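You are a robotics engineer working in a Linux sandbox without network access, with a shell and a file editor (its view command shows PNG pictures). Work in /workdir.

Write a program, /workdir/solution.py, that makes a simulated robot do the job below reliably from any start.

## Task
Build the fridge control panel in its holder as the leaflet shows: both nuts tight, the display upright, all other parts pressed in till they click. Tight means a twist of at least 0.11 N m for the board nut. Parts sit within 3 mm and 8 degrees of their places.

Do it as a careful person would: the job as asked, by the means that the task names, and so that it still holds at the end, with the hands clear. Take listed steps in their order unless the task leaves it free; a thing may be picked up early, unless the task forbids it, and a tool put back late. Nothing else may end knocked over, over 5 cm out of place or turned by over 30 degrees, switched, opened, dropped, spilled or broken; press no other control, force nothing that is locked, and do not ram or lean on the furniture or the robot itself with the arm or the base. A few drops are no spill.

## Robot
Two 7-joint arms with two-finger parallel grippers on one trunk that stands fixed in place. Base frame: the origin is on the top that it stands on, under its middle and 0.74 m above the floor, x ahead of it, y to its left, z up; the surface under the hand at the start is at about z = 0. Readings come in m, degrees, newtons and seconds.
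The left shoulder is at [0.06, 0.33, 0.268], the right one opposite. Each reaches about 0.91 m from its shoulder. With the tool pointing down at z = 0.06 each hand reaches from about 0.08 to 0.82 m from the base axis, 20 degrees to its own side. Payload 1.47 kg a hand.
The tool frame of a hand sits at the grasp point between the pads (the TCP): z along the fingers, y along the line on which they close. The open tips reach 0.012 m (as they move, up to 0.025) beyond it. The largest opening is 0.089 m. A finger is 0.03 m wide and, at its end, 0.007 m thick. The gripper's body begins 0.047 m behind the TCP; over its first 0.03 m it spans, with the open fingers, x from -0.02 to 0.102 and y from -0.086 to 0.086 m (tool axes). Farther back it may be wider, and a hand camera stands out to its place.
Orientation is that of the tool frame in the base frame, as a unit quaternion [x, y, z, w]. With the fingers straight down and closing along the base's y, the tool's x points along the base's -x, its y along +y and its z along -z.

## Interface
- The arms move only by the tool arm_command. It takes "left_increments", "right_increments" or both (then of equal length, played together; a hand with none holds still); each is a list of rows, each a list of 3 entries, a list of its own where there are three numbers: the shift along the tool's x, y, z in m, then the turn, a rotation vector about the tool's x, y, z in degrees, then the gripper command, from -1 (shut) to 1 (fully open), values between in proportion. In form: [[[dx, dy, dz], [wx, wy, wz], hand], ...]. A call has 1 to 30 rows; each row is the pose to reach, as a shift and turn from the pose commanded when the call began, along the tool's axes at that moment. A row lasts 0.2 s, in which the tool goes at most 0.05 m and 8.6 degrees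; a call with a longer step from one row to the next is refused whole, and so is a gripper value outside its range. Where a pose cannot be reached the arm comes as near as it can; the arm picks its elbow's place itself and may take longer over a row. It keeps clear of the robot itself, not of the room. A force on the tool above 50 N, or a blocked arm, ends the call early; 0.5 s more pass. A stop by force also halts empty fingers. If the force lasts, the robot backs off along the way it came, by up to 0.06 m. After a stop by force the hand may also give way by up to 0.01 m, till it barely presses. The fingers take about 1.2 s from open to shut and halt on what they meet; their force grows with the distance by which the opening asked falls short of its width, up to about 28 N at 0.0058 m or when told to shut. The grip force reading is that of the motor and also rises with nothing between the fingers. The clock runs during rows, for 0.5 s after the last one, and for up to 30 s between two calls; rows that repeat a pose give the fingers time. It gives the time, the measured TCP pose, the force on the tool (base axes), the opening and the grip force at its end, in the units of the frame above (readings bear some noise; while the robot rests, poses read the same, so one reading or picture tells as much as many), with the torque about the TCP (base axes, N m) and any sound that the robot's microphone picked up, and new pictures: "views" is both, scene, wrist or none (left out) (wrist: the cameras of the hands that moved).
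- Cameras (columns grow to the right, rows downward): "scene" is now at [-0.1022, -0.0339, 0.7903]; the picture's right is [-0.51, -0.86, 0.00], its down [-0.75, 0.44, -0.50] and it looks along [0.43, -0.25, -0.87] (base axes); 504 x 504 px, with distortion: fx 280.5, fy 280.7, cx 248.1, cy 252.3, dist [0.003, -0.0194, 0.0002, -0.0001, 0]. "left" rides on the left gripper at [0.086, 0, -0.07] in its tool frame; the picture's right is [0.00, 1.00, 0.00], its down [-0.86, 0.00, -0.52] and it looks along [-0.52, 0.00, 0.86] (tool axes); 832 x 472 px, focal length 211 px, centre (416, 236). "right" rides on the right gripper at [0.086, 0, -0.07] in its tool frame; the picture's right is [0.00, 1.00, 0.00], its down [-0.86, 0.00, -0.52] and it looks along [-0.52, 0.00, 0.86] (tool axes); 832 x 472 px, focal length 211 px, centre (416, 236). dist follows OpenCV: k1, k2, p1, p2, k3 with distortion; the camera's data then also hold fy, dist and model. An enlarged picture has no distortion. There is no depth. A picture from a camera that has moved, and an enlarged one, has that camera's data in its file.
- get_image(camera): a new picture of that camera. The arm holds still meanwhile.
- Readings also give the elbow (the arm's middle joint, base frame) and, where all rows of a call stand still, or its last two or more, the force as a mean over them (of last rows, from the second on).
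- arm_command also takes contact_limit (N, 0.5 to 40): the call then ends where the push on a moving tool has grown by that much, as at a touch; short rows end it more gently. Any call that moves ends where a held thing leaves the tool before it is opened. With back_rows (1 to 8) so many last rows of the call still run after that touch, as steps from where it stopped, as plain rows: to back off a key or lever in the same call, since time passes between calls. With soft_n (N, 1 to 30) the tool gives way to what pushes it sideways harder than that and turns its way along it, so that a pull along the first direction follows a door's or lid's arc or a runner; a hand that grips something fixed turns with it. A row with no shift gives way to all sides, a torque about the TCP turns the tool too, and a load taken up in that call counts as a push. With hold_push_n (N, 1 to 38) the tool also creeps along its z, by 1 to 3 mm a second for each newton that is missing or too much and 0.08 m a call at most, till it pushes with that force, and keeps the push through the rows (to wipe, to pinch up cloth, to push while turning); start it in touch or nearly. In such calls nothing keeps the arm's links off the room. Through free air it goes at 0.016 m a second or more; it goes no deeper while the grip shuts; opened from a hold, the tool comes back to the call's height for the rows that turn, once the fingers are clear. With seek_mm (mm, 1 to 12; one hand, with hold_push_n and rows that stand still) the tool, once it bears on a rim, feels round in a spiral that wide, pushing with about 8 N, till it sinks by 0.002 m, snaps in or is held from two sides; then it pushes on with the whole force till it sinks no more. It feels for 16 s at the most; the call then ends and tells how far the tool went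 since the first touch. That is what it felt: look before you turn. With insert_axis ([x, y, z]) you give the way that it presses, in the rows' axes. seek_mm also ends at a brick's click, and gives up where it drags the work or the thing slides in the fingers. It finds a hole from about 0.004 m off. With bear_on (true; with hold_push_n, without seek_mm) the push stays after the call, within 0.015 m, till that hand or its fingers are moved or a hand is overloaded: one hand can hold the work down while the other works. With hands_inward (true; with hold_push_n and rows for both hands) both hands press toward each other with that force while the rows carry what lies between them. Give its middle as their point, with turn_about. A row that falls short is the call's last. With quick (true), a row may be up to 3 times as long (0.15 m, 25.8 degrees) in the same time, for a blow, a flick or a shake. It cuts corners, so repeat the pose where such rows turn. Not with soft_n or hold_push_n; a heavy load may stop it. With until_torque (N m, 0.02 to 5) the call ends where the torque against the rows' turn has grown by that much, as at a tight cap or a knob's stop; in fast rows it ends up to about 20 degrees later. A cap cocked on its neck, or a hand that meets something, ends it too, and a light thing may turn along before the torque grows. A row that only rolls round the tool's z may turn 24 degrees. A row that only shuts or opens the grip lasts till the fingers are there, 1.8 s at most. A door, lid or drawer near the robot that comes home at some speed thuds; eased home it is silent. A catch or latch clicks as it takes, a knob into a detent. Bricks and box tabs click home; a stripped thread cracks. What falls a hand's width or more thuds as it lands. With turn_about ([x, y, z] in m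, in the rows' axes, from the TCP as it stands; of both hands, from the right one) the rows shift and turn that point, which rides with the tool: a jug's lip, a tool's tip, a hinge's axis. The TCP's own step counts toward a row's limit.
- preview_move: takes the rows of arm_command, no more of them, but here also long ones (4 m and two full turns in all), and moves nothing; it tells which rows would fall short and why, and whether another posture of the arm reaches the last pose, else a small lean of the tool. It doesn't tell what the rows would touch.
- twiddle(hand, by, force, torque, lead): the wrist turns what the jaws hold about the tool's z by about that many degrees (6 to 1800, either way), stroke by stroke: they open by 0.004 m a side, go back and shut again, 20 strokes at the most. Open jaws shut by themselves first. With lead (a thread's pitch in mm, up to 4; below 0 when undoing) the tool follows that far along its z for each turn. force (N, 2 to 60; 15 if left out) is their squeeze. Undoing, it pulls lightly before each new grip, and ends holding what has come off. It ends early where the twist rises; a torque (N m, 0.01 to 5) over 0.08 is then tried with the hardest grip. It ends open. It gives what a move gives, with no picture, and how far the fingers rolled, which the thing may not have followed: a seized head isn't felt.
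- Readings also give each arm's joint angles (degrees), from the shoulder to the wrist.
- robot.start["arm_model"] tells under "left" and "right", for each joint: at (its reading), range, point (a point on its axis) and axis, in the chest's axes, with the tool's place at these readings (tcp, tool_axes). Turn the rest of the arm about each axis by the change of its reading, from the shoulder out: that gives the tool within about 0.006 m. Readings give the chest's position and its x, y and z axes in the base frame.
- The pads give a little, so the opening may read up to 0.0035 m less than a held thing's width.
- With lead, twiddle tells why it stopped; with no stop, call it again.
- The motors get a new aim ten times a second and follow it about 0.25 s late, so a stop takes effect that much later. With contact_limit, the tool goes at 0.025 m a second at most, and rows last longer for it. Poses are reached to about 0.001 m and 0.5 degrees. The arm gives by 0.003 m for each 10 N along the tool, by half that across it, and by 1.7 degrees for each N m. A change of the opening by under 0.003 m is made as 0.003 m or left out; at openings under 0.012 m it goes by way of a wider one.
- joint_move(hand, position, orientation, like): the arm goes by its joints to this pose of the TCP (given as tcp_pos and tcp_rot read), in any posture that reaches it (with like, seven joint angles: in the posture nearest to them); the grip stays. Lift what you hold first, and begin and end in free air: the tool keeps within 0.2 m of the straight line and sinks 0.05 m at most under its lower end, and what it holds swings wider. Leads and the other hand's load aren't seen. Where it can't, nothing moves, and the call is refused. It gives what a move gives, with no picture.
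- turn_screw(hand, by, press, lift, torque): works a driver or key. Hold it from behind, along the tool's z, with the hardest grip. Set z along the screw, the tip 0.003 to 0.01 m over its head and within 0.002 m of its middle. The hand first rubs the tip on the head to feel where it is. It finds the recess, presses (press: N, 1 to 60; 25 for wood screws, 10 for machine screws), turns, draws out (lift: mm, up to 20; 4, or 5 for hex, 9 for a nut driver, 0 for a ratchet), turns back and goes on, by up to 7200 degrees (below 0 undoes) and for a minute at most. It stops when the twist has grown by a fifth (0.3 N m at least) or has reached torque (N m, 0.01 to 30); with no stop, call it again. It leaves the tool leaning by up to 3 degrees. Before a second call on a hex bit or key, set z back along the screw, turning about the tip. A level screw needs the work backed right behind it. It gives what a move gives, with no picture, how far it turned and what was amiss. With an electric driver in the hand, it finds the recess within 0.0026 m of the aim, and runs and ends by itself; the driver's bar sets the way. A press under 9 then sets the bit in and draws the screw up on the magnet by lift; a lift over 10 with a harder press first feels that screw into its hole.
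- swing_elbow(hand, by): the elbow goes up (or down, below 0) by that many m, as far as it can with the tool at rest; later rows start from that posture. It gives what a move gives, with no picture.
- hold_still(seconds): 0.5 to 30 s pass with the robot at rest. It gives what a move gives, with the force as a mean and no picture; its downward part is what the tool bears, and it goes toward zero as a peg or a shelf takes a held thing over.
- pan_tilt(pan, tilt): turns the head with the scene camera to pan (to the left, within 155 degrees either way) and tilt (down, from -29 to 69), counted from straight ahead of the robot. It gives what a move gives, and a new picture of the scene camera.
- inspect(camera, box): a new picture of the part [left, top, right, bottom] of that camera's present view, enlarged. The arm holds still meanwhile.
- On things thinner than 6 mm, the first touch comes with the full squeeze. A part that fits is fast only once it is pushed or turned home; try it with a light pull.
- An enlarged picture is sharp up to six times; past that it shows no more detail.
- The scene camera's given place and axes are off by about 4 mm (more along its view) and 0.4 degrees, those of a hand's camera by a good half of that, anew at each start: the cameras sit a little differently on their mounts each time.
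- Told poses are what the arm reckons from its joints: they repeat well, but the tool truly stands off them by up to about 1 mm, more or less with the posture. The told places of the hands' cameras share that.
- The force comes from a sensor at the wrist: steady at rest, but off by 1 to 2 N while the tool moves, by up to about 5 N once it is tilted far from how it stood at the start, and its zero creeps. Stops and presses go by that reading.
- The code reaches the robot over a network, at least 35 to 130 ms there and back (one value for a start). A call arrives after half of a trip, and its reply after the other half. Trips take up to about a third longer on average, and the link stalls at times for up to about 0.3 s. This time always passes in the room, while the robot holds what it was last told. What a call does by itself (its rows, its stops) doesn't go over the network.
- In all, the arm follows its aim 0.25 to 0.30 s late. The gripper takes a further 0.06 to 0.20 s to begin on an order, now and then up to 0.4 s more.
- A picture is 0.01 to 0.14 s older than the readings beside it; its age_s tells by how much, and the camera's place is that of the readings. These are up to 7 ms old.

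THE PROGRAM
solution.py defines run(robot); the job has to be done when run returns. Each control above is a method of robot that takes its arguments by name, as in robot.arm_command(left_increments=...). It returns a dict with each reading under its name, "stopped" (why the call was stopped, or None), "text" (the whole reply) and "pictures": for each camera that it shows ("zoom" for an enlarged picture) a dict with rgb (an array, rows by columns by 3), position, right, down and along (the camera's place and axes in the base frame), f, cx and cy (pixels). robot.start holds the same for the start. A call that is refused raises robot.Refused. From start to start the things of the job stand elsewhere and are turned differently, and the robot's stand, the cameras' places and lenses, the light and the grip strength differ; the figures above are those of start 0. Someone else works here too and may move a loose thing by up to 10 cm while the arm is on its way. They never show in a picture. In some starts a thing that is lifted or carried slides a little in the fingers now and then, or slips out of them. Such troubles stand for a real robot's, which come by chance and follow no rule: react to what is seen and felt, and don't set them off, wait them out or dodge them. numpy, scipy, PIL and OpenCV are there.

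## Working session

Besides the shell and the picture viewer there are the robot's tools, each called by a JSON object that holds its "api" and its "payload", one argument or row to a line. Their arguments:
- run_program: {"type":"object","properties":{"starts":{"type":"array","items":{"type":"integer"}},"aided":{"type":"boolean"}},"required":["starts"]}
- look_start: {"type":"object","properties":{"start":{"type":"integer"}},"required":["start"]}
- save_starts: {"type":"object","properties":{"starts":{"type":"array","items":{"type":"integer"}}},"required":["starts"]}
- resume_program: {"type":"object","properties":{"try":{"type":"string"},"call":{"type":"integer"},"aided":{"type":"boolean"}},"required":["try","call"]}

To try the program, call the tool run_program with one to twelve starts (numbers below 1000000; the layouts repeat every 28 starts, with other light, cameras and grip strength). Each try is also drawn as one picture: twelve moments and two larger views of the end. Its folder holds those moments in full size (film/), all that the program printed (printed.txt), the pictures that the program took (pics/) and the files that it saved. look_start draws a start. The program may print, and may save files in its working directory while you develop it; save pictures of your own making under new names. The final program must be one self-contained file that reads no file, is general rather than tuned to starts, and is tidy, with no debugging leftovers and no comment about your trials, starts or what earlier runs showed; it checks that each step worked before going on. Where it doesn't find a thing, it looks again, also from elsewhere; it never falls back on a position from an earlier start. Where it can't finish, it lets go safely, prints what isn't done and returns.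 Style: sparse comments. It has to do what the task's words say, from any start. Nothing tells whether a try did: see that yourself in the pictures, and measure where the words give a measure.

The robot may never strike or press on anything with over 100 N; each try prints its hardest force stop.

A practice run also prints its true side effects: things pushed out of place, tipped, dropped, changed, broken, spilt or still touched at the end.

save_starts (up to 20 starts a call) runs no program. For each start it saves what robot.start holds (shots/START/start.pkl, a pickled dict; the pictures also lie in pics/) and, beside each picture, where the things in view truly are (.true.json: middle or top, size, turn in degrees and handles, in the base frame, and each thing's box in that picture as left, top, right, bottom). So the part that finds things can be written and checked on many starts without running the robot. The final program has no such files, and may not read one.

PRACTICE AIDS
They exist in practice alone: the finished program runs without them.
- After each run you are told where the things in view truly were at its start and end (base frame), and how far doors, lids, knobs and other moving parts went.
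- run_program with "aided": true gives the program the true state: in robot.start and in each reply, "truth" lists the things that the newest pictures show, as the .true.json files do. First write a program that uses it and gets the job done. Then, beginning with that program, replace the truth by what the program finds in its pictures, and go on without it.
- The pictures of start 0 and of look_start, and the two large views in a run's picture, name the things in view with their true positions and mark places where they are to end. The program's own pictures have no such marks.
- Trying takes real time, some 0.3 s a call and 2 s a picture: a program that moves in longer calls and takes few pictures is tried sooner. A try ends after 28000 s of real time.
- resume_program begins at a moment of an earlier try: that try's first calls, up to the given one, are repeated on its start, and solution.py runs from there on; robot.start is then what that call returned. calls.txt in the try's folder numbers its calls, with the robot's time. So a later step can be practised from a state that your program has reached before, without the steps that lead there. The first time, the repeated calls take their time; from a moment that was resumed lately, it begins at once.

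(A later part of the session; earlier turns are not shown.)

View /tmp/s.png

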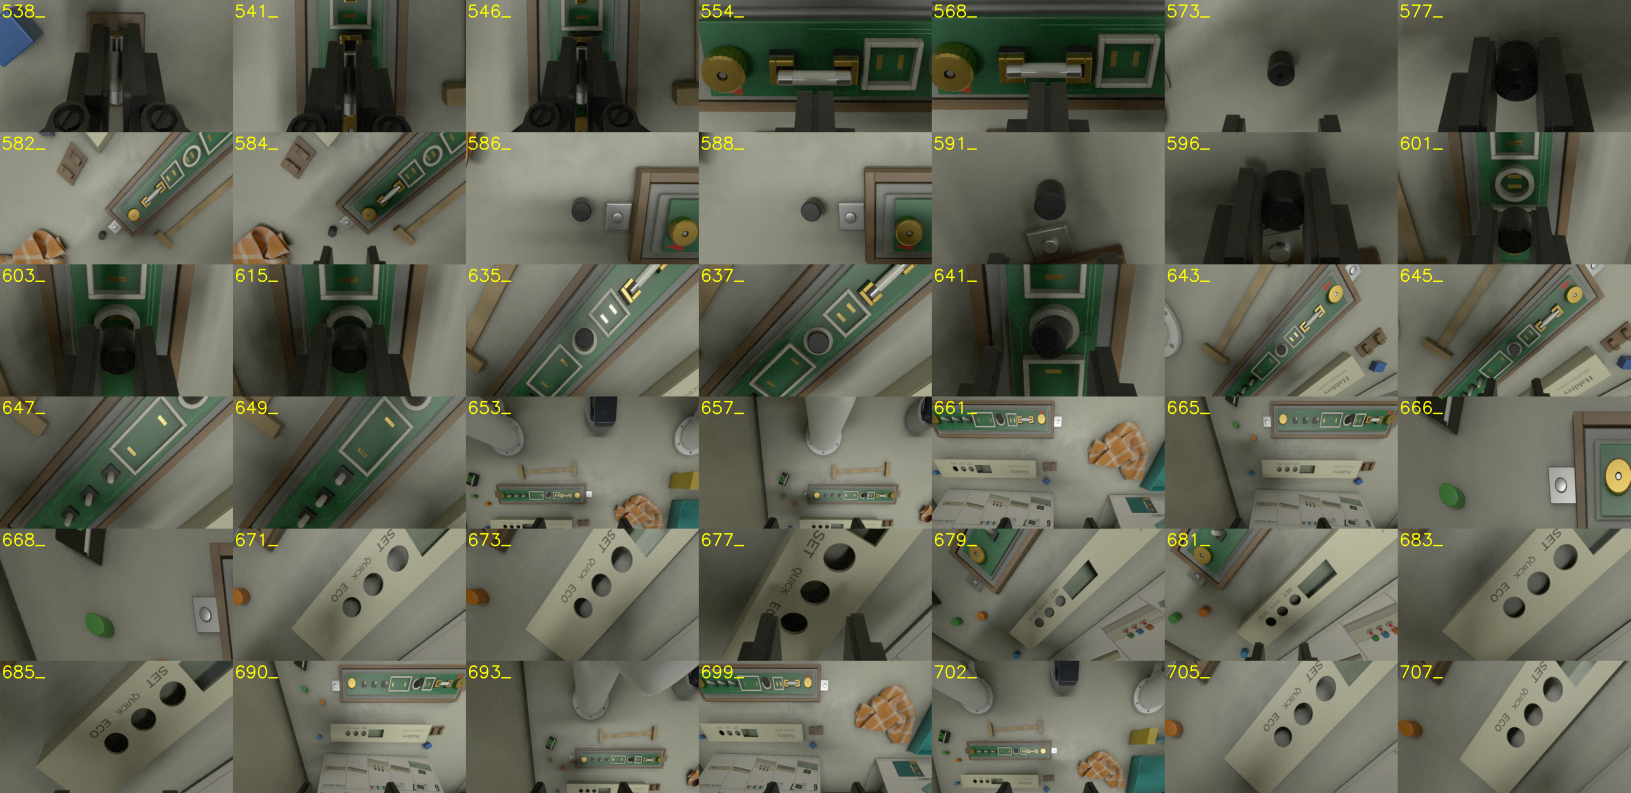

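```bash
cd /workdir && md5sum solution.py keep/solution_v043.py && wc -l solution.py src/*
```

```text
23b6fbcecd31331ebdeb03df0bc6e722  solution.py
23b6fbcecd31331ebdeb03df0bc6e722  keep/solution_v043.py
  2302 solution.py
    92 src/00_head.py
   326 src/10_fit.py
   125 src/12_shapes.py
   147 src/14_kinds.py
   183 src/15_find.py
    98 src/20_kinematics.py
   197 src/25_space.py
   148 src/30_arm.py
   111 src/35_pilot.py
   224 src/40_bench.py
   307 src/50_handling.py
   344 src/60_job.py
  4604 total
```

```bash
cd /workdir && cat src/40_bench.py
```

```text
# ---------------------------------------------------------------- getting to know the bench

LOOKOUTS = [  # x, distance from the wall, z, heading, lean
    (0.28, 0.2, 0.28, 180, 0.35), (0.28, 0.5, 0.28, 180, 0.35), (0.41, 0.5, 0.28, 180, 0), (0.41, 0.2, 0.28, 180, 0),
    (0.42, 0.3, 0.22, 90, 0), (0.42, 0.42, 0.22, -90, 0), (0.27, 0.55, 0.22, 90, 0), (0.27, 0.2, 0.22, 0, 0),
    (0.27, 0.4, 0.22, -90, 0)]
FUSE_IN_REST = Pose((0, 0, 11.8 * MM))


class Bench(Pilot):
    """What stands where."""

    def __init__(self, robot):
        super().__init__(robot)
        self.holder, self.board, self.cover = Thing(HOLDER, fitted=True), Thing(BOARD), Thing(COVER)
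        self.fuse_rest, self.fuse = Thing(FUSE_REST), Thing(FUSE)
        self.display, self.relay, self.buzzer = Thing(DISPLAY), Thing(RELAY), Thing(BUZZER)
        self.nuts, self.caps = [Thing(NUT), Thing(NUT)], [Thing(kind) for kind in CAPS]
        self.things = [self.holder, self.board, self.cover, self.fuse_rest, self.fuse, self.display, self.relay,
                       *self.nuts, *self.caps, self.buzzer]
        self.wall = self.leaflet = self.clutter = None
        self.last_seen = {}
        self.unseen = []  # blocks for what the board has hidden
        self.ghosts = []  # what was taken for a thing from afar and was none
        self.active = self.left

    @property
    def area(self):
        return (0.03, self.wall + 0.005), (0.64, self.wall + 0.75)

    def furnish(self):
        """Sets the room's blocks; what has not been seen yet counts as taken."""
        bench, wall = Block.between((-1, -2, -1), (2, 2, -0.002)), Block.between((-2, -3, -1), (2, self.wall, 2))
        self.room = [bench, wall, *STAND]
        if self.leaflet is None:
            self.room += [Block.between((0.56, -2, 0), (2, 2, 2)), Block.between((0.13, -2, 0), (2, 2, 0.16))]
            return
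        beyond = self.area[1][1]
        self.room += [Block.between((-0.215, 0, -0.06), (0.215, 0.31, 0.002), self.leaflet @ LEAFLET_LEAN),
                      Block.between((self.leaflet.p[0] + 0.15, -2, 0), (2, 2, 2)),
                      Block.between((0.15, beyond + 0.02, 0), (2, 2, 0.16)),
                      Block.between((self.leaflet.p[0] - 0.02, beyond - 0.02, 0), (2, 2, 0.3))]

    def prepare(self):
        self.wall = find_wall(self.right.view(self.right.first))
        if self.wall is None:
            self.wall = find_wall(self.right.enlarge((0, 0), (500, 280)))
        if self.wall is None:
            raise GiveUp('the edge of the bench is not in sight')
        self.furnish()
        for arm in (self.left, self.right):
            arm.tint = bench_tint(arm.view(arm.first), self.wall)
            if not arm.calibrate():
                self.go(arm, [Pose(arm.tool.p + (0, 0.03, 0.02), tool_down(np.pi, (0.4, 0)))])
                if not arm.calibrate():
                    raise GiveUp(f'the {arm.side} camera does not show its fingers')
        self.use(self.right)
        self.survey()

    def park(self, arm):
        ys = (0.33,) if arm is self.left else (self.wall + 0.13, self.wall + 0.18)
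        self.go(arm, [Pose((x, y, 0.42), tool_down(np.pi)) for x in (0.33, 0.42) for y in ys])

    def use(self, arm):
        if arm is not self.active:
            self.park(self.active)
            self.active = arm

    def lookouts(self, near=None):
        """Pictures of the bench from above, those from near a pose first."""
        self.use(self.right)
        poses = [Pose((x, self.wall + y, z), tool_down(np.radians(heading), (lean, 0)))
                 for x, y, z, heading, lean in LOOKOUTS]
        if near is not None:
            poses[:4] = sorted(poses[:4], key=lambda pose: np.linalg.norm((pose.p - near.p)[:2]))
        for pose in poses:
            self.right.set_grip(FULL_OPENING)
            try:
                self.go(self.right, [pose, pose.shifted((0.03, 0, 0.03))])
            except Trouble:
                continue
            yield self.right.enlarge((156, 0), (676, 295)).behind([(Balls(self.left.balls()), Pose())])

    def screened(self, views, margin=4, skip=()):
        """The views without the arms' feet, the leaflet and the things that are known."""
        screens = [(thing.kind.screen(margin), thing.pose) for thing in self.known(skip)]
        foot = Shape().solid(circle(0, 0, 140, 12), -1, 20)
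        screens += [(foot, Pose(arm.chain.shoulder * [1, 1, 0])) for arm in (self.left, self.right)]
        if self.leaflet:
            screens.append((Shape().solid(rectangle(0, 150, 430, 300), 0, 300), self.leaflet))
        return [view.behind(screens) for view in views]

    def detect(self, views, thing, least):
        if thing is self.fuse and self.fuse_rest.pose:
            pose, fit = refine(views, FUSE, self.fuse_rest.pose @ FUSE_IN_REST, 2.5 * MM)
            if fit.score > 0.4 or not thing.strayed:
                thing.pose = pose
                return
        if thing is self.fuse and not thing.strayed:
            return
        views = self.screened(views, skip=self.things if thing.kind.long else ())
        for level in (0, 0.02) if thing.strayed and thing.kind.long else [0]:
            found, worth = find(views, thing.forms, *self.area, level)
            if worth > least:
                (thing.kind, thing.pose), least = found, worth

    def detect_on_top(self, views, thing, least):
        """Looks for a small thing on the long ones."""
        long = [other for other in self.known() if other.kind.long]
        views = self.screened(views, skip=long)
        for other in [other for other in long if not other.fitted] + [other for other in long if other.fitted][-1:]:
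            corners = other.pose(other.kind.corners(0.03))
            level = other.pose.p[2] + other.kind.height + 6 * MM * (other is self.holder)
            found, worth = find(views, thing.forms, corners.min(0), corners.max(0), level)
            if worth > least:
                (thing.kind, thing.pose), least = found, worth

    def survey(self):
        views = []
        for view in self.lookouts():
            views.append(view)
            if len(views) < 4:
                continue
            if not self.holder.pose:
                self.detect(views, self.holder, 0.25)
                if not self.holder.pose:
                    continue
            self.leaflet = self.leaflet or find_leaflet(views[2:], self.holder.pose)
            for thing in self.things:
                if not thing.pose:
                    self.detect(views, thing, 0.2 if thing.kind.long else 0.28)
            if self.leaflet and all(thing.pose for thing in self.things):
                break
        if not self.leaflet:
            raise GiveUp('the holder or the leaflet is not in sight')
        self.clutter = Clutter(self.screened(views, 8), *self.area)
        self.unseen = [Block(self.board.pose, np.array([0.15, 0.03, 0.03]))] if self.board.pose else []
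        self.furnish()

    def bears(self, thing, foot):
        """Whether there is something at a place on which a thing could lie."""
        return foot[2] < 0.015 or block_gaps(np.r_[foot, 0][None], self.blocks([thing]))[0] < 0.008

    def bare(self, thing, spots):
        """How far the bench is bare round spots on it, but for the thing."""
        blocks = self.room[1:] + self.unseen + self.blocks([thing])
        return np.minimum(self.clutter.gap(spots), block_gaps(np.c_[spots + EZ * MM, np.zeros(len(spots))], blocks))

    def examine(self, thing, near, radius=0.04):
        """Looks round a pose from two places above it; tells whether the thing is there, and notes how it lies."""
        self.use(self.right)
        arm, views = self.right, []
        spot = Pose.flat(*near.p[:2], min(near.p[2], 0.03), 0)
        poses = [Pose(spot.p + EZ * (height + 0.6 * radius), tool_down(yaw)) @ Pose(-EX * (ahead - 0.45 * radius))
                 for height, ahead in ((0.08, 0.085), (0.13, 0.1), (0.13, 0.04)) for yaw in np.arange(8) * np.pi / 4]
        for _ in range(2):
            with contextlib.suppress(Trouble):
                self.go(arm, poses)
            views.append(arm.look(spot(np.c_[circle(0, 0, 2 * radius + 0.03, 8), np.zeros(8)])).behind(self.ghosts))
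            poses = [arm.tool @ Pose(aside) for aside in (0.05 * EY, -0.05 * EY, 0.05 * EX)]
        bases = [other for other in self.things if other.kind.long or other in (thing, self.fuse_rest)]
        views = self.screened(views, 1, bases)
        found = find_near(views, thing.forms, near, radius, lambda foot: self.bears(thing, foot))
        if not found:
            return False
        thing.kind, thing.pose = found
        on_bench = thing.pose.shifted(-EZ * thing.pose.p[2])
        if thing.pose.p[2] < (6 if self.bare(thing, on_bench.p[None])[0] > 0.01 else 2.5) * MM:
            thing.pose = on_bench
        if thing.kind.tipping and abs(wrap(thing.pose.yaw - near.yaw)) > np.pi / 2:
            thing.pose = thing.pose @ HALF_TURN
        return True

    def search(self, thing):
        """Looks for a thing that is not where it was: close round the place where it was lost, then from higher up."""
        near, long = self.last_seen.get(thing), thing.kind.long
        thing.strayed = True
        if near and not long and self.examine(thing, near, 0.09):
            guess, thing.pose = thing.pose, None
            if self.examine(thing, guess):
                return
        views, dismissed = [], list(self.ghosts)
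        for view in self.lookouts(near):
            views.append(view)
            if thing is self.fuse:
                self.detect(views, self.fuse_rest, 0.35)
            least = 0.4 if len(views) < 4 else 0.2 if len(views) < 8 else 0.12
            for _ in range(2 * (len(views) > long)):
                screens = dismissed + [(self.clutter, Pose())] * (len(views) < 7 and not long)
                fresh = [view.behind(screens) for view in views]
                self.detect(fresh, thing, least)
                if not thing.pose and not long and len(views) > 3:
                    self.detect_on_top(fresh, thing, least)
                if not thing.pose:
                    break
                guess, thing.pose = thing.pose, thing.pose if long else None
                if long or self.examine(thing, guess):
                    return
                dismissed.append((thing.kind.screen(4), guess))
        failure, self.ghosts = Trouble if self.ghosts else GiveUp, []
        raise failure(f'the {thing.kind.name} is nowhere to be seen')

    def close_view(self, arm, points, skip):
        """A picture of points, without what other things hide."""
        near = [thing for thing in self.known(skip)
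                if thing.kind.long or np.linalg.norm(thing.pose.p - points[0]) < 0.2]
        return arm.look(points).behind([(thing.kind.shape, thing.pose) for thing in near])

    def free_spots(self, thing, count):
        """Bare places of the bench near a thing, where the right hand works with ease."""
        low, high = self.area
        spots = ground(np.arange(0.12, 0.48, 0.01), np.arange(low[1] + 0.07, high[1] - 0.05, 0.01), 0).reshape(-1, 3)
        gaps = self.bare(thing, spots) - thing.kind.size[0] * MM / 2
        radius, stretch = (np.linalg.norm((spots - arm.chain.shoulder)[:, :2], axis=1)
                           for arm in (self.right, self.active))
        cost = np.linalg.norm(spots - thing.pose.p, axis=1) + 8 * np.maximum(0.035 - gaps, 0)
        cost += 5 * np.maximum(0.27 - radius, 0) + 5 * np.maximum(stretch - 0.6, 0)
        chosen = []
        for spot in spots[gaps > 0.012][np.argsort(cost[gaps > 0.012])]:
            if len(chosen) < count and all(np.linalg.norm(spot - other) > 0.05 for other in chosen):
                chosen.append(spot)
        return chosen
```

```bash
cd /workdir && cat src/60_job.py
```

```text
# ---------------------------------------------------------------- the job

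NUT_WIDTH, NUT_OPENING = 0.02, 0.0255
PITCH = 0.8 * MM
SWEEP = 36  # degrees; a wider stroke would take the fingers into the parts on the board
TWIST = 0.18  # N m
TRIES = [(0, 0), (0, 0), *circle(0, 0, 2.2, 6)]  # mm beside the aim


@dataclass
class Seat:
    """Where a part belongs on its base, in mm: the place along it and the height of the part's foot when home.

    proud: how much higher it stands when merely put in. rim: how much higher it stands if it has missed.
    pin: the shape of a pin that it goes onto, the height of that shape, and how far the aim follows the pin.
    """
    base: Thing
    along: float
    height: float
    proud: float
    rim: float
    pin: tuple = None

    @property
    def pose(self):
        return self.base.pose @ Pose((self.along * MM, 0, self.height * MM))


class Builder(Handler):
    def __init__(self, robot):
        super().__init__(robot)
        self.seats = {self.board: Seat(self.holder, 0, 26, 0, 9),
                      self.nuts[0]: Seat(self.board, STUDS[1], 2.5, 5.5, 10, (STUD, 2, 1)),
                      self.nuts[1]: Seat(self.board, STUDS[0], 2.5, 5.5, 10, (STUD, 2, 1)),
                      self.fuse: Seat(self.board, -98, 9, 4, 8),
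                      self.buzzer: Seat(self.board, -32, 3, 2, 5),
                      self.relay: Seat(self.board, -62, 3, 2, 5),
                      self.display: Seat(self.board, 12, 3, 2, 5),
                      self.cover: Seat(self.holder, 0, 18, 1, 5.3),
                      **{cap: Seat(self.cover, along, 28, 1, 6, (STEM, 32, 0.6))
                         for cap, along in zip(self.caps, KEYS)}}

    def heard(self, sound):
        return sum(sound in each for each in self.link.sounds)

    def measure_plate(self, way):
        """A long part hides its seat, so the empty hand looks at that first, from where it will be with the part."""
        arm, plate = self.active, self.holder.pose
        part, shape = (self.cover, NUT_PAIR) if self.board.fitted else (self.board, PLATE)
        if np.linalg.norm((part.pose.p - plate.p)[:2]) < 0.03:
            return
        arm.set_grip(FULL_OPENING)
        self.travel(arm, self.space(arm, air=0.005), [way.last])
        arm.settle(arm.tool.shifted(plate.R[:, 0] * 0.035 * np.sign(plate.R[:, 0] @ arm.tool.R[:, 0]) + EZ * 0.015))
        view = self.close_view(arm, plate(HOLDER.corners()), self.panel)
        pose, fit = fit_pose([view], shape, plate, LEVEL, (0.003, 0.003, 0.001, 0.01),
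                             [(4 * MM, 0.7 * MM)] * 2 + [(0, 1), (0.015, 0.005)])
        if fit.score > 0.5:
            self.holder.pose = Pose.flat(*pose.p[:2], 0, pose.yaw)
        elif not part.strayed:
            raise Trouble('the back plate is not in sight')

    def measure_hold(self, view):
        """Finds the held thing in a view and returns its pose; a small one can only have slid down in the grip."""
        kind, grip, pose = self.held.kind, self.held.grip, view.tool @ self.hold
        if kind.long:
            swivel, pivot = 0.08 * grip.levels, Pose.flat(*pose((grip.along * MM, 0, grip.tip * MM)), pose.yaw)
            search = [(8 * MM, MM), (0, 1), (4 * MM, 2 * MM), (0, 1), (0.1, 0.008), (swivel, 0.008)]
            spread = (0.004, 0.001, 0.002, 0.01, 0.05, 0.01 + swivel)
            pose, fit = fit_pose([view], kind.shape, pose, FREE, spread, search, pivot, reach=LONG_REACH)
        else:
            pose, fit = fit_between_pads(view, kind, pose, 0.3 * MM, 4 * MM)
        if fit.score < 0.35:
            raise Trouble(f'the {kind.name} has slid in the fingers')
        hold = view.tool.inv() @ pose
        if kind.long and fit.score > self.hold_score - 0.1 or np.linalg.norm(hold.p - self.hold.p) > 1.5 * MM:
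            self.hold, self.hold_score = hold, fit.score
        return view.tool @ self.hold

    def measure_base(self, view, base):
        search = [(3 * MM, 0.6 * MM)] * 2 + [(0, 1)]
        pose, fit = fit_pose([view], base.kind.shape, base.pose, FLAT, (0.003, 0.003, 0.005), search)
        if fit.score < 0.35:
            raise Trouble(f'the {base.kind.name} is not in its place')
        base.pose = pose

    def aim(self, seat, pin):
        """Looks at the held part and its seat; returns the tool pose that brings it home, and the pin's offset."""
        thing, base = self.held, seat.base
        self.check_hold()
        points = np.vstack([seat.pose(thing.kind.corners(0.025)), thing.pose(thing.kind.corners(0.005))])
        view = self.close_view(self.active, points, [thing, base, self.holder])
        view = view.behind([(thing.kind.shape, self.measure_hold(view))])
        if not thing.kind.long:
            self.measure_base(view, base)
        if seat.pin and pin is None:
            expected = base.pose @ Pose((seat.along * MM, 0, seat.pin[1] * MM))
            pose, fit = fit_pose([view], seat.pin[0], expected, (0, 1), (0.001, 0.001), [(1.6 * MM, 0.4 * MM)] * 2,
                                 reach=(0.7 * MM, 0.5 * MM))
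            pin = (pose.p - expected.p) * seat.pin[2] * (fit.score > 0.5)
        pin = np.zeros(3) if pin is None else pin
        return seat.pose.shifted(pin) @ self.hold.inv(), pin

    def lower(self, seat):
        """Puts the held part into its seat, where it is left in the grip."""
        arm, thing = self.active, self.held
        hover = (max(seat.rim, 13 * thing.kind.long) + 4) * MM
        entered = (seat.proud + seat.rim) / 2 * MM
        may_rub = thing in (self.buzzer, self.relay, self.display, *self.caps)
        goal, pin = self.aim(seat, None)
        for count, shift in enumerate(TRIES, 1):
            arm.settle(goal.shifted(EZ * hover))
            goal, pin = self.aim(seat, pin)
            arm.settle(goal.shifted(EZ * hover + seat.pose.R @ (*shift, 0) * MM))
            home = arm.tool.p[2] - hover
            arm.sink(hover + MM, 0.001, 3)
            self.check_hold()
            if arm.tool.p[2] - home > entered and count % 4 == 0 and may_rub:
                arm.play([arm.tool] * 3, hold_push_n=8, seek_mm=3)
                self.check_hold()
            if arm.tool.p[2] - home < entered:
                return
            arm.shift(EZ * (home + hover - arm.tool.p[2]), 0.004)
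        raise Misfit(f'the {thing.kind.name} does not go into its place')

    def push(self, forces):
        """Pushes harder and harder, and steers against the arm's sideways sag; tells whether something clicked home."""
        arm, before = self.active, self.heard('snap')
        start, unloaded = arm.tool.p, arm.force
        aside = slant = np.zeros(3)
        for force in forces:
            arm.play([arm.tool.shifted(slant * force - aside)] * 6, hold_push_n=force)
            aside, drift = slant * force, (arm.tool.p - start) * [1, 1, 0]
            if self.heard('snap') > before or np.linalg.norm(drift) > 5 * MM:
                break
            sideways = (arm.force - unloaded) * [1, 1, 0]
            slant = np.clip((aside - drift + sideways * GIVE / 2) / force, -GIVE / 2, GIVE / 2)
        arm.shift(EZ * (force * GIVE - 0.5 * MM) - aside)
        return self.heard('snap') > before

    def go_over(self, thing, seat):
        """Takes the shut fingers to above a part in its seat; returns the pose in which they touch it once home."""
        arm = self.active
        self.rise()
        arm.set_grip(0)
        top = seat.pose((-0.03 * thing.kind.long, 0, thing.kind.height + tip_depth(0)))
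        headings = seat.pose.yaw + np.array([0, np.pi]) + np.pi / 2 * (thing is self.fuse)
        tools = [Pose(top, tool_down(heading)) for heading in headings]
        space = self.space(arm, self.panel + [thing])
        roll = 0.5 * (thing.kind is NUT)
        postures, cost, index = space.approaches(tools, self.ceiling() - top[2] + 0.032, arm.joints, roll)
        order = np.argsort(cost + space.distance(postures, arm.joints))
        return tools[index[order[self.travel(arm, self.space(arm), postures[order])]]]

    def touch(self, thing, seat):
        """Puts the shut fingers on a part in its seat; returns by how much it stands above its home."""
        arm, hover = self.active, (seat.rim + 3) * MM
        arm.settle(self.go_over(thing, seat).shifted(EZ * hover))
        above = arm.sink(hover + 4 * MM, 0.001, 2) - 4 * MM
        if above < -2.5 * MM:
            thing.pose = seat.pose
            self.lose(thing, 'is not in its place')
        return above

    def centre_fuse(self, seat):
        """Nudges the fuse, which lies on its clips, till it is between their end stops."""
        arm, fuse, length = self.active, self.fuse, FUSE.size[0] * MM
        upright = self.go_over(fuse, seat).R
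        for _ in range(3):
            view = self.close_view(arm, seat.pose(FUSE.corners(0.03)), [fuse, self.board, self.holder])
            self.measure_base(view, self.board)
            lying = seat.pose.shifted(EZ * seat.proud * MM)
            fuse.pose, fit = refine([view], FUSE, lying, 3 * MM)
            along, across, _ = lying.inv()(fuse.pose.p)
            if fit.score < 0.5 or abs(across) > 3 * MM:
                self.lose(fuse, 'is not on its clips')
            if abs(along) < 0.5 * MM:
                return
            side = np.sign(along)
            arm.set_grip(length + 0.014)
            arm.settle(Pose(lying((-side * MM, 0, 12.5 * MM + tip_depth(length))), upright))
            if arm.sink(0.01, 0.002, 3) < 2 * MM:
                arm.set_grip(length - 0.5 * MM - 2 * side * lying.inv()(arm.tool(EZ * tip_depth(length)))[0])
                arm.set_grip(length + 0.014)
            self.rise()

    def stroke(self, end, pace, torque):
        """Grips a nut anew and turns it up to a tool pose; tells whether the twist rose by torque before that."""
        arm, down = self.active, EZ * MM
        back, forth = (np.r_[np.arange(step, SWEEP, step), SWEEP, SWEEP] for step in (18, pace))
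        arm.command([(0 * EZ, 0 * EZ, NUT_OPENING), *((-down, -EZ * angle, NUT_OPENING) for angle in back),
                     (-down, -EZ * SWEEP, 0)])
        if arm.opening < NUT_WIDTH - 4.5 * MM:
            raise Trouble('the nut has come off its stud')
        stopped = arm.command([(down, EZ * angle, 0) for angle in forth], until_torque=torque)['stopped']
        if stopped:
            arm.set_grip(NUT_OPENING)
            arm.settle(end)
        return bool(stopped)

    def tighten(self, end, free):
        """Turns a nut, briskly for the first free degrees, till it has borne the twist twice; tells whether it has."""
        stops = 0
        for turned in range(0, free + 1200, SWEEP):
            pace, torque = (2, TWIST) if stops else (18 if turned < free else 6, 0.1)
            stops = stops + 1 if self.stroke(end, pace, torque) else 0
            if stops == 3:
                break
        self.active.set_grip(NUT_OPENING)
        return stops == 3

    def screw(self, nut, seat, above):
        """Runs a nut down its stud, on whose axis the hand is, and tightens it; above is how far it has to go."""
        arm = self.active
        end = Pose((*arm.tool.p[:2], seat.pose.p[2] + 4.5 * MM + tip_depth(NUT_WIDTH)),
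                   arm.tool.R @ turn(EZ * np.radians(SWEEP / 2)))
        for _ in range(3):
            if self.held:
                arm.move(Pose(arm.tool.p, end.R))
                self.release(NUT_OPENING)
            else:
                self.rise()
                arm.set_grip(NUT_OPENING)
                arm.settle(end.shifted(EZ * 0.02))
            arm.settle(end)
            tight = self.tighten(end, int(max(above - 1.4 * MM, 0) / PITCH * 360))
            above = self.touch(nut, seat)
            if tight and above < 1.8 * MM:
                return
            if not tight and above > (seat.proud - 1) * MM:
                nut.pose = seat.pose.shifted(EZ * above)
                raise Misfit('the nut does not take the thread')
        raise GiveUp('a nut does not get tight')

    def press(self, thing, seat):
        """Presses a part home with the finger tips."""
        for _ in range(3 if thing is self.fuse else 1):
            if thing is self.fuse:
                self.centre_fuse(seat)
            above = self.touch(thing, seat)
            if above > (seat.proud + seat.rim + 2) / 2 * MM:
                thing.pose = seat.pose.shifted(EZ * min(above, seat.rim * MM))
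                thing.strayed |= thing.kind.name in FORMS
                raise Trouble(f'the {thing.kind.name} sits askew')
            if self.push((12, 20, 28, 37)):
                return
        thing.pose = seat.pose.shifted(EZ * seat.proud * MM)
        raise Misfit(f'the {thing.kind.name} does not click')

    def confirm(self, thing, seat):
        """Checks in a picture that a part is in its seat."""
        self.rise()
        kind = thing.kind
        view = self.close_view(self.active, seat.pose(kind.corners(0.02)), [thing, seat.base, self.holder])
        pose, fit = refine([view], kind, seat.pose, 3 * MM)
        if fit.score < 0.35 or np.linalg.norm(pose.p - seat.pose.p) > 4.5 * MM or pose.tilt > 0.03:
            thing.pose = pose
            raise Trouble(f'the {kind.name} does not sit in its place')
        thing.pose = Pose.flat(*pose.p[:2], seat.pose.p[2], pose.yaw)

    def fell_home(self, thing):
        """Whether a long part that was lost above its seat has dropped into it."""
        seat, kind, last = self.seats[thing], thing.kind, self.last_seen.get(thing)
        if not kind.long or last is None or np.linalg.norm((last.p - seat.pose.p)[:2]) > 0.03:
            return False
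        view = self.close_view(self.active, seat.pose(kind.corners(0.02)), [thing, self.holder])
        pose, fit = refine([view], kind, seat.pose, 3 * MM)
        return fit.score > 0.55 and np.linalg.norm(pose.p - seat.pose.p) < 3.5 * MM and pose.tilt < 0.02

    def insert(self, thing):
        """Brings a part into its seat and lets go of it; tells whether it is fast."""
        seat, kind = self.seats[thing], thing.kind
        self.fetch(thing, [seat.pose], self.measure_plate if kind.long else None)
        before = self.heard('snap')
        self.lower(seat)
        if kind is NUT:
            self.screw(thing, seat, seat.proud * MM)
            return True
        clicked = kind not in (BOARD, FUSE) and (self.heard('snap') > before or self.push((9, 16)))
        self.release(thing.width + min(thing.grip.spare, 8) * MM)
        return clicked

    def fit(self, thing, upside_down):
        seat, lost, fast = self.seats[thing], not thing.pose, False
        try:
            if not (lost and self.fell_home(thing)):
                if lost:
                    self.search(thing)
                if thing.strayed and not thing.kind.long:
                    self.stand_up(thing, upside_down, lost)
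                fast = self.insert(thing)
        except Stuck:
            above = self.touch(thing, seat)
            if thing.kind is NUT:
                self.screw(thing, seat, above)
            fast = thing.kind is NUT or above < MM
        thing.pose = seat.pose
        if not fast and thing is not self.board:
            self.press(thing, seat)
        self.confirm(thing, seat)
        thing.fitted = True

    def install(self, thing):
        """Fits a part, and starts again from wherever it is if that goes wrong."""
        upside_down, self.ghosts = False, []
        for _ in range(14):
            try:
                self.recover()
                return self.fit(thing, upside_down)
            except Trouble as trouble:
                print(f'Trying again: {trouble}.')
                upside_down = isinstance(trouble, Misfit)
        raise GiveUp(f'the {thing.kind.name} could not be fitted')

    def build(self):
        self.prepare()
        for thing in self.seats:
            self.install(thing)

    def withdraw(self):
        """Lets go safely and takes the hand clear."""
        arm = self.active
        try:
            self.recover()
            self.park(arm)
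        except Trouble:
            with contextlib.suppress(Trouble):
                if self.holding():
                    arm.sink(max(self.held.pose.p[2], 0) + 0.005, 0.003, 2)
                    self.release()
                arm.shift(EZ * 0.05)


def run(robot):
    builder = Builder(robot)
    try:
        builder.build()
        print('The panel is built.')
    except (GiveUp, Trouble) as reason:
        left = ', '.join(thing.kind.name for thing in builder.seats if not thing.fitted)
        print(f'Stopped, because {reason}. Not fitted: {left}.')
    builder.withdraw()
```

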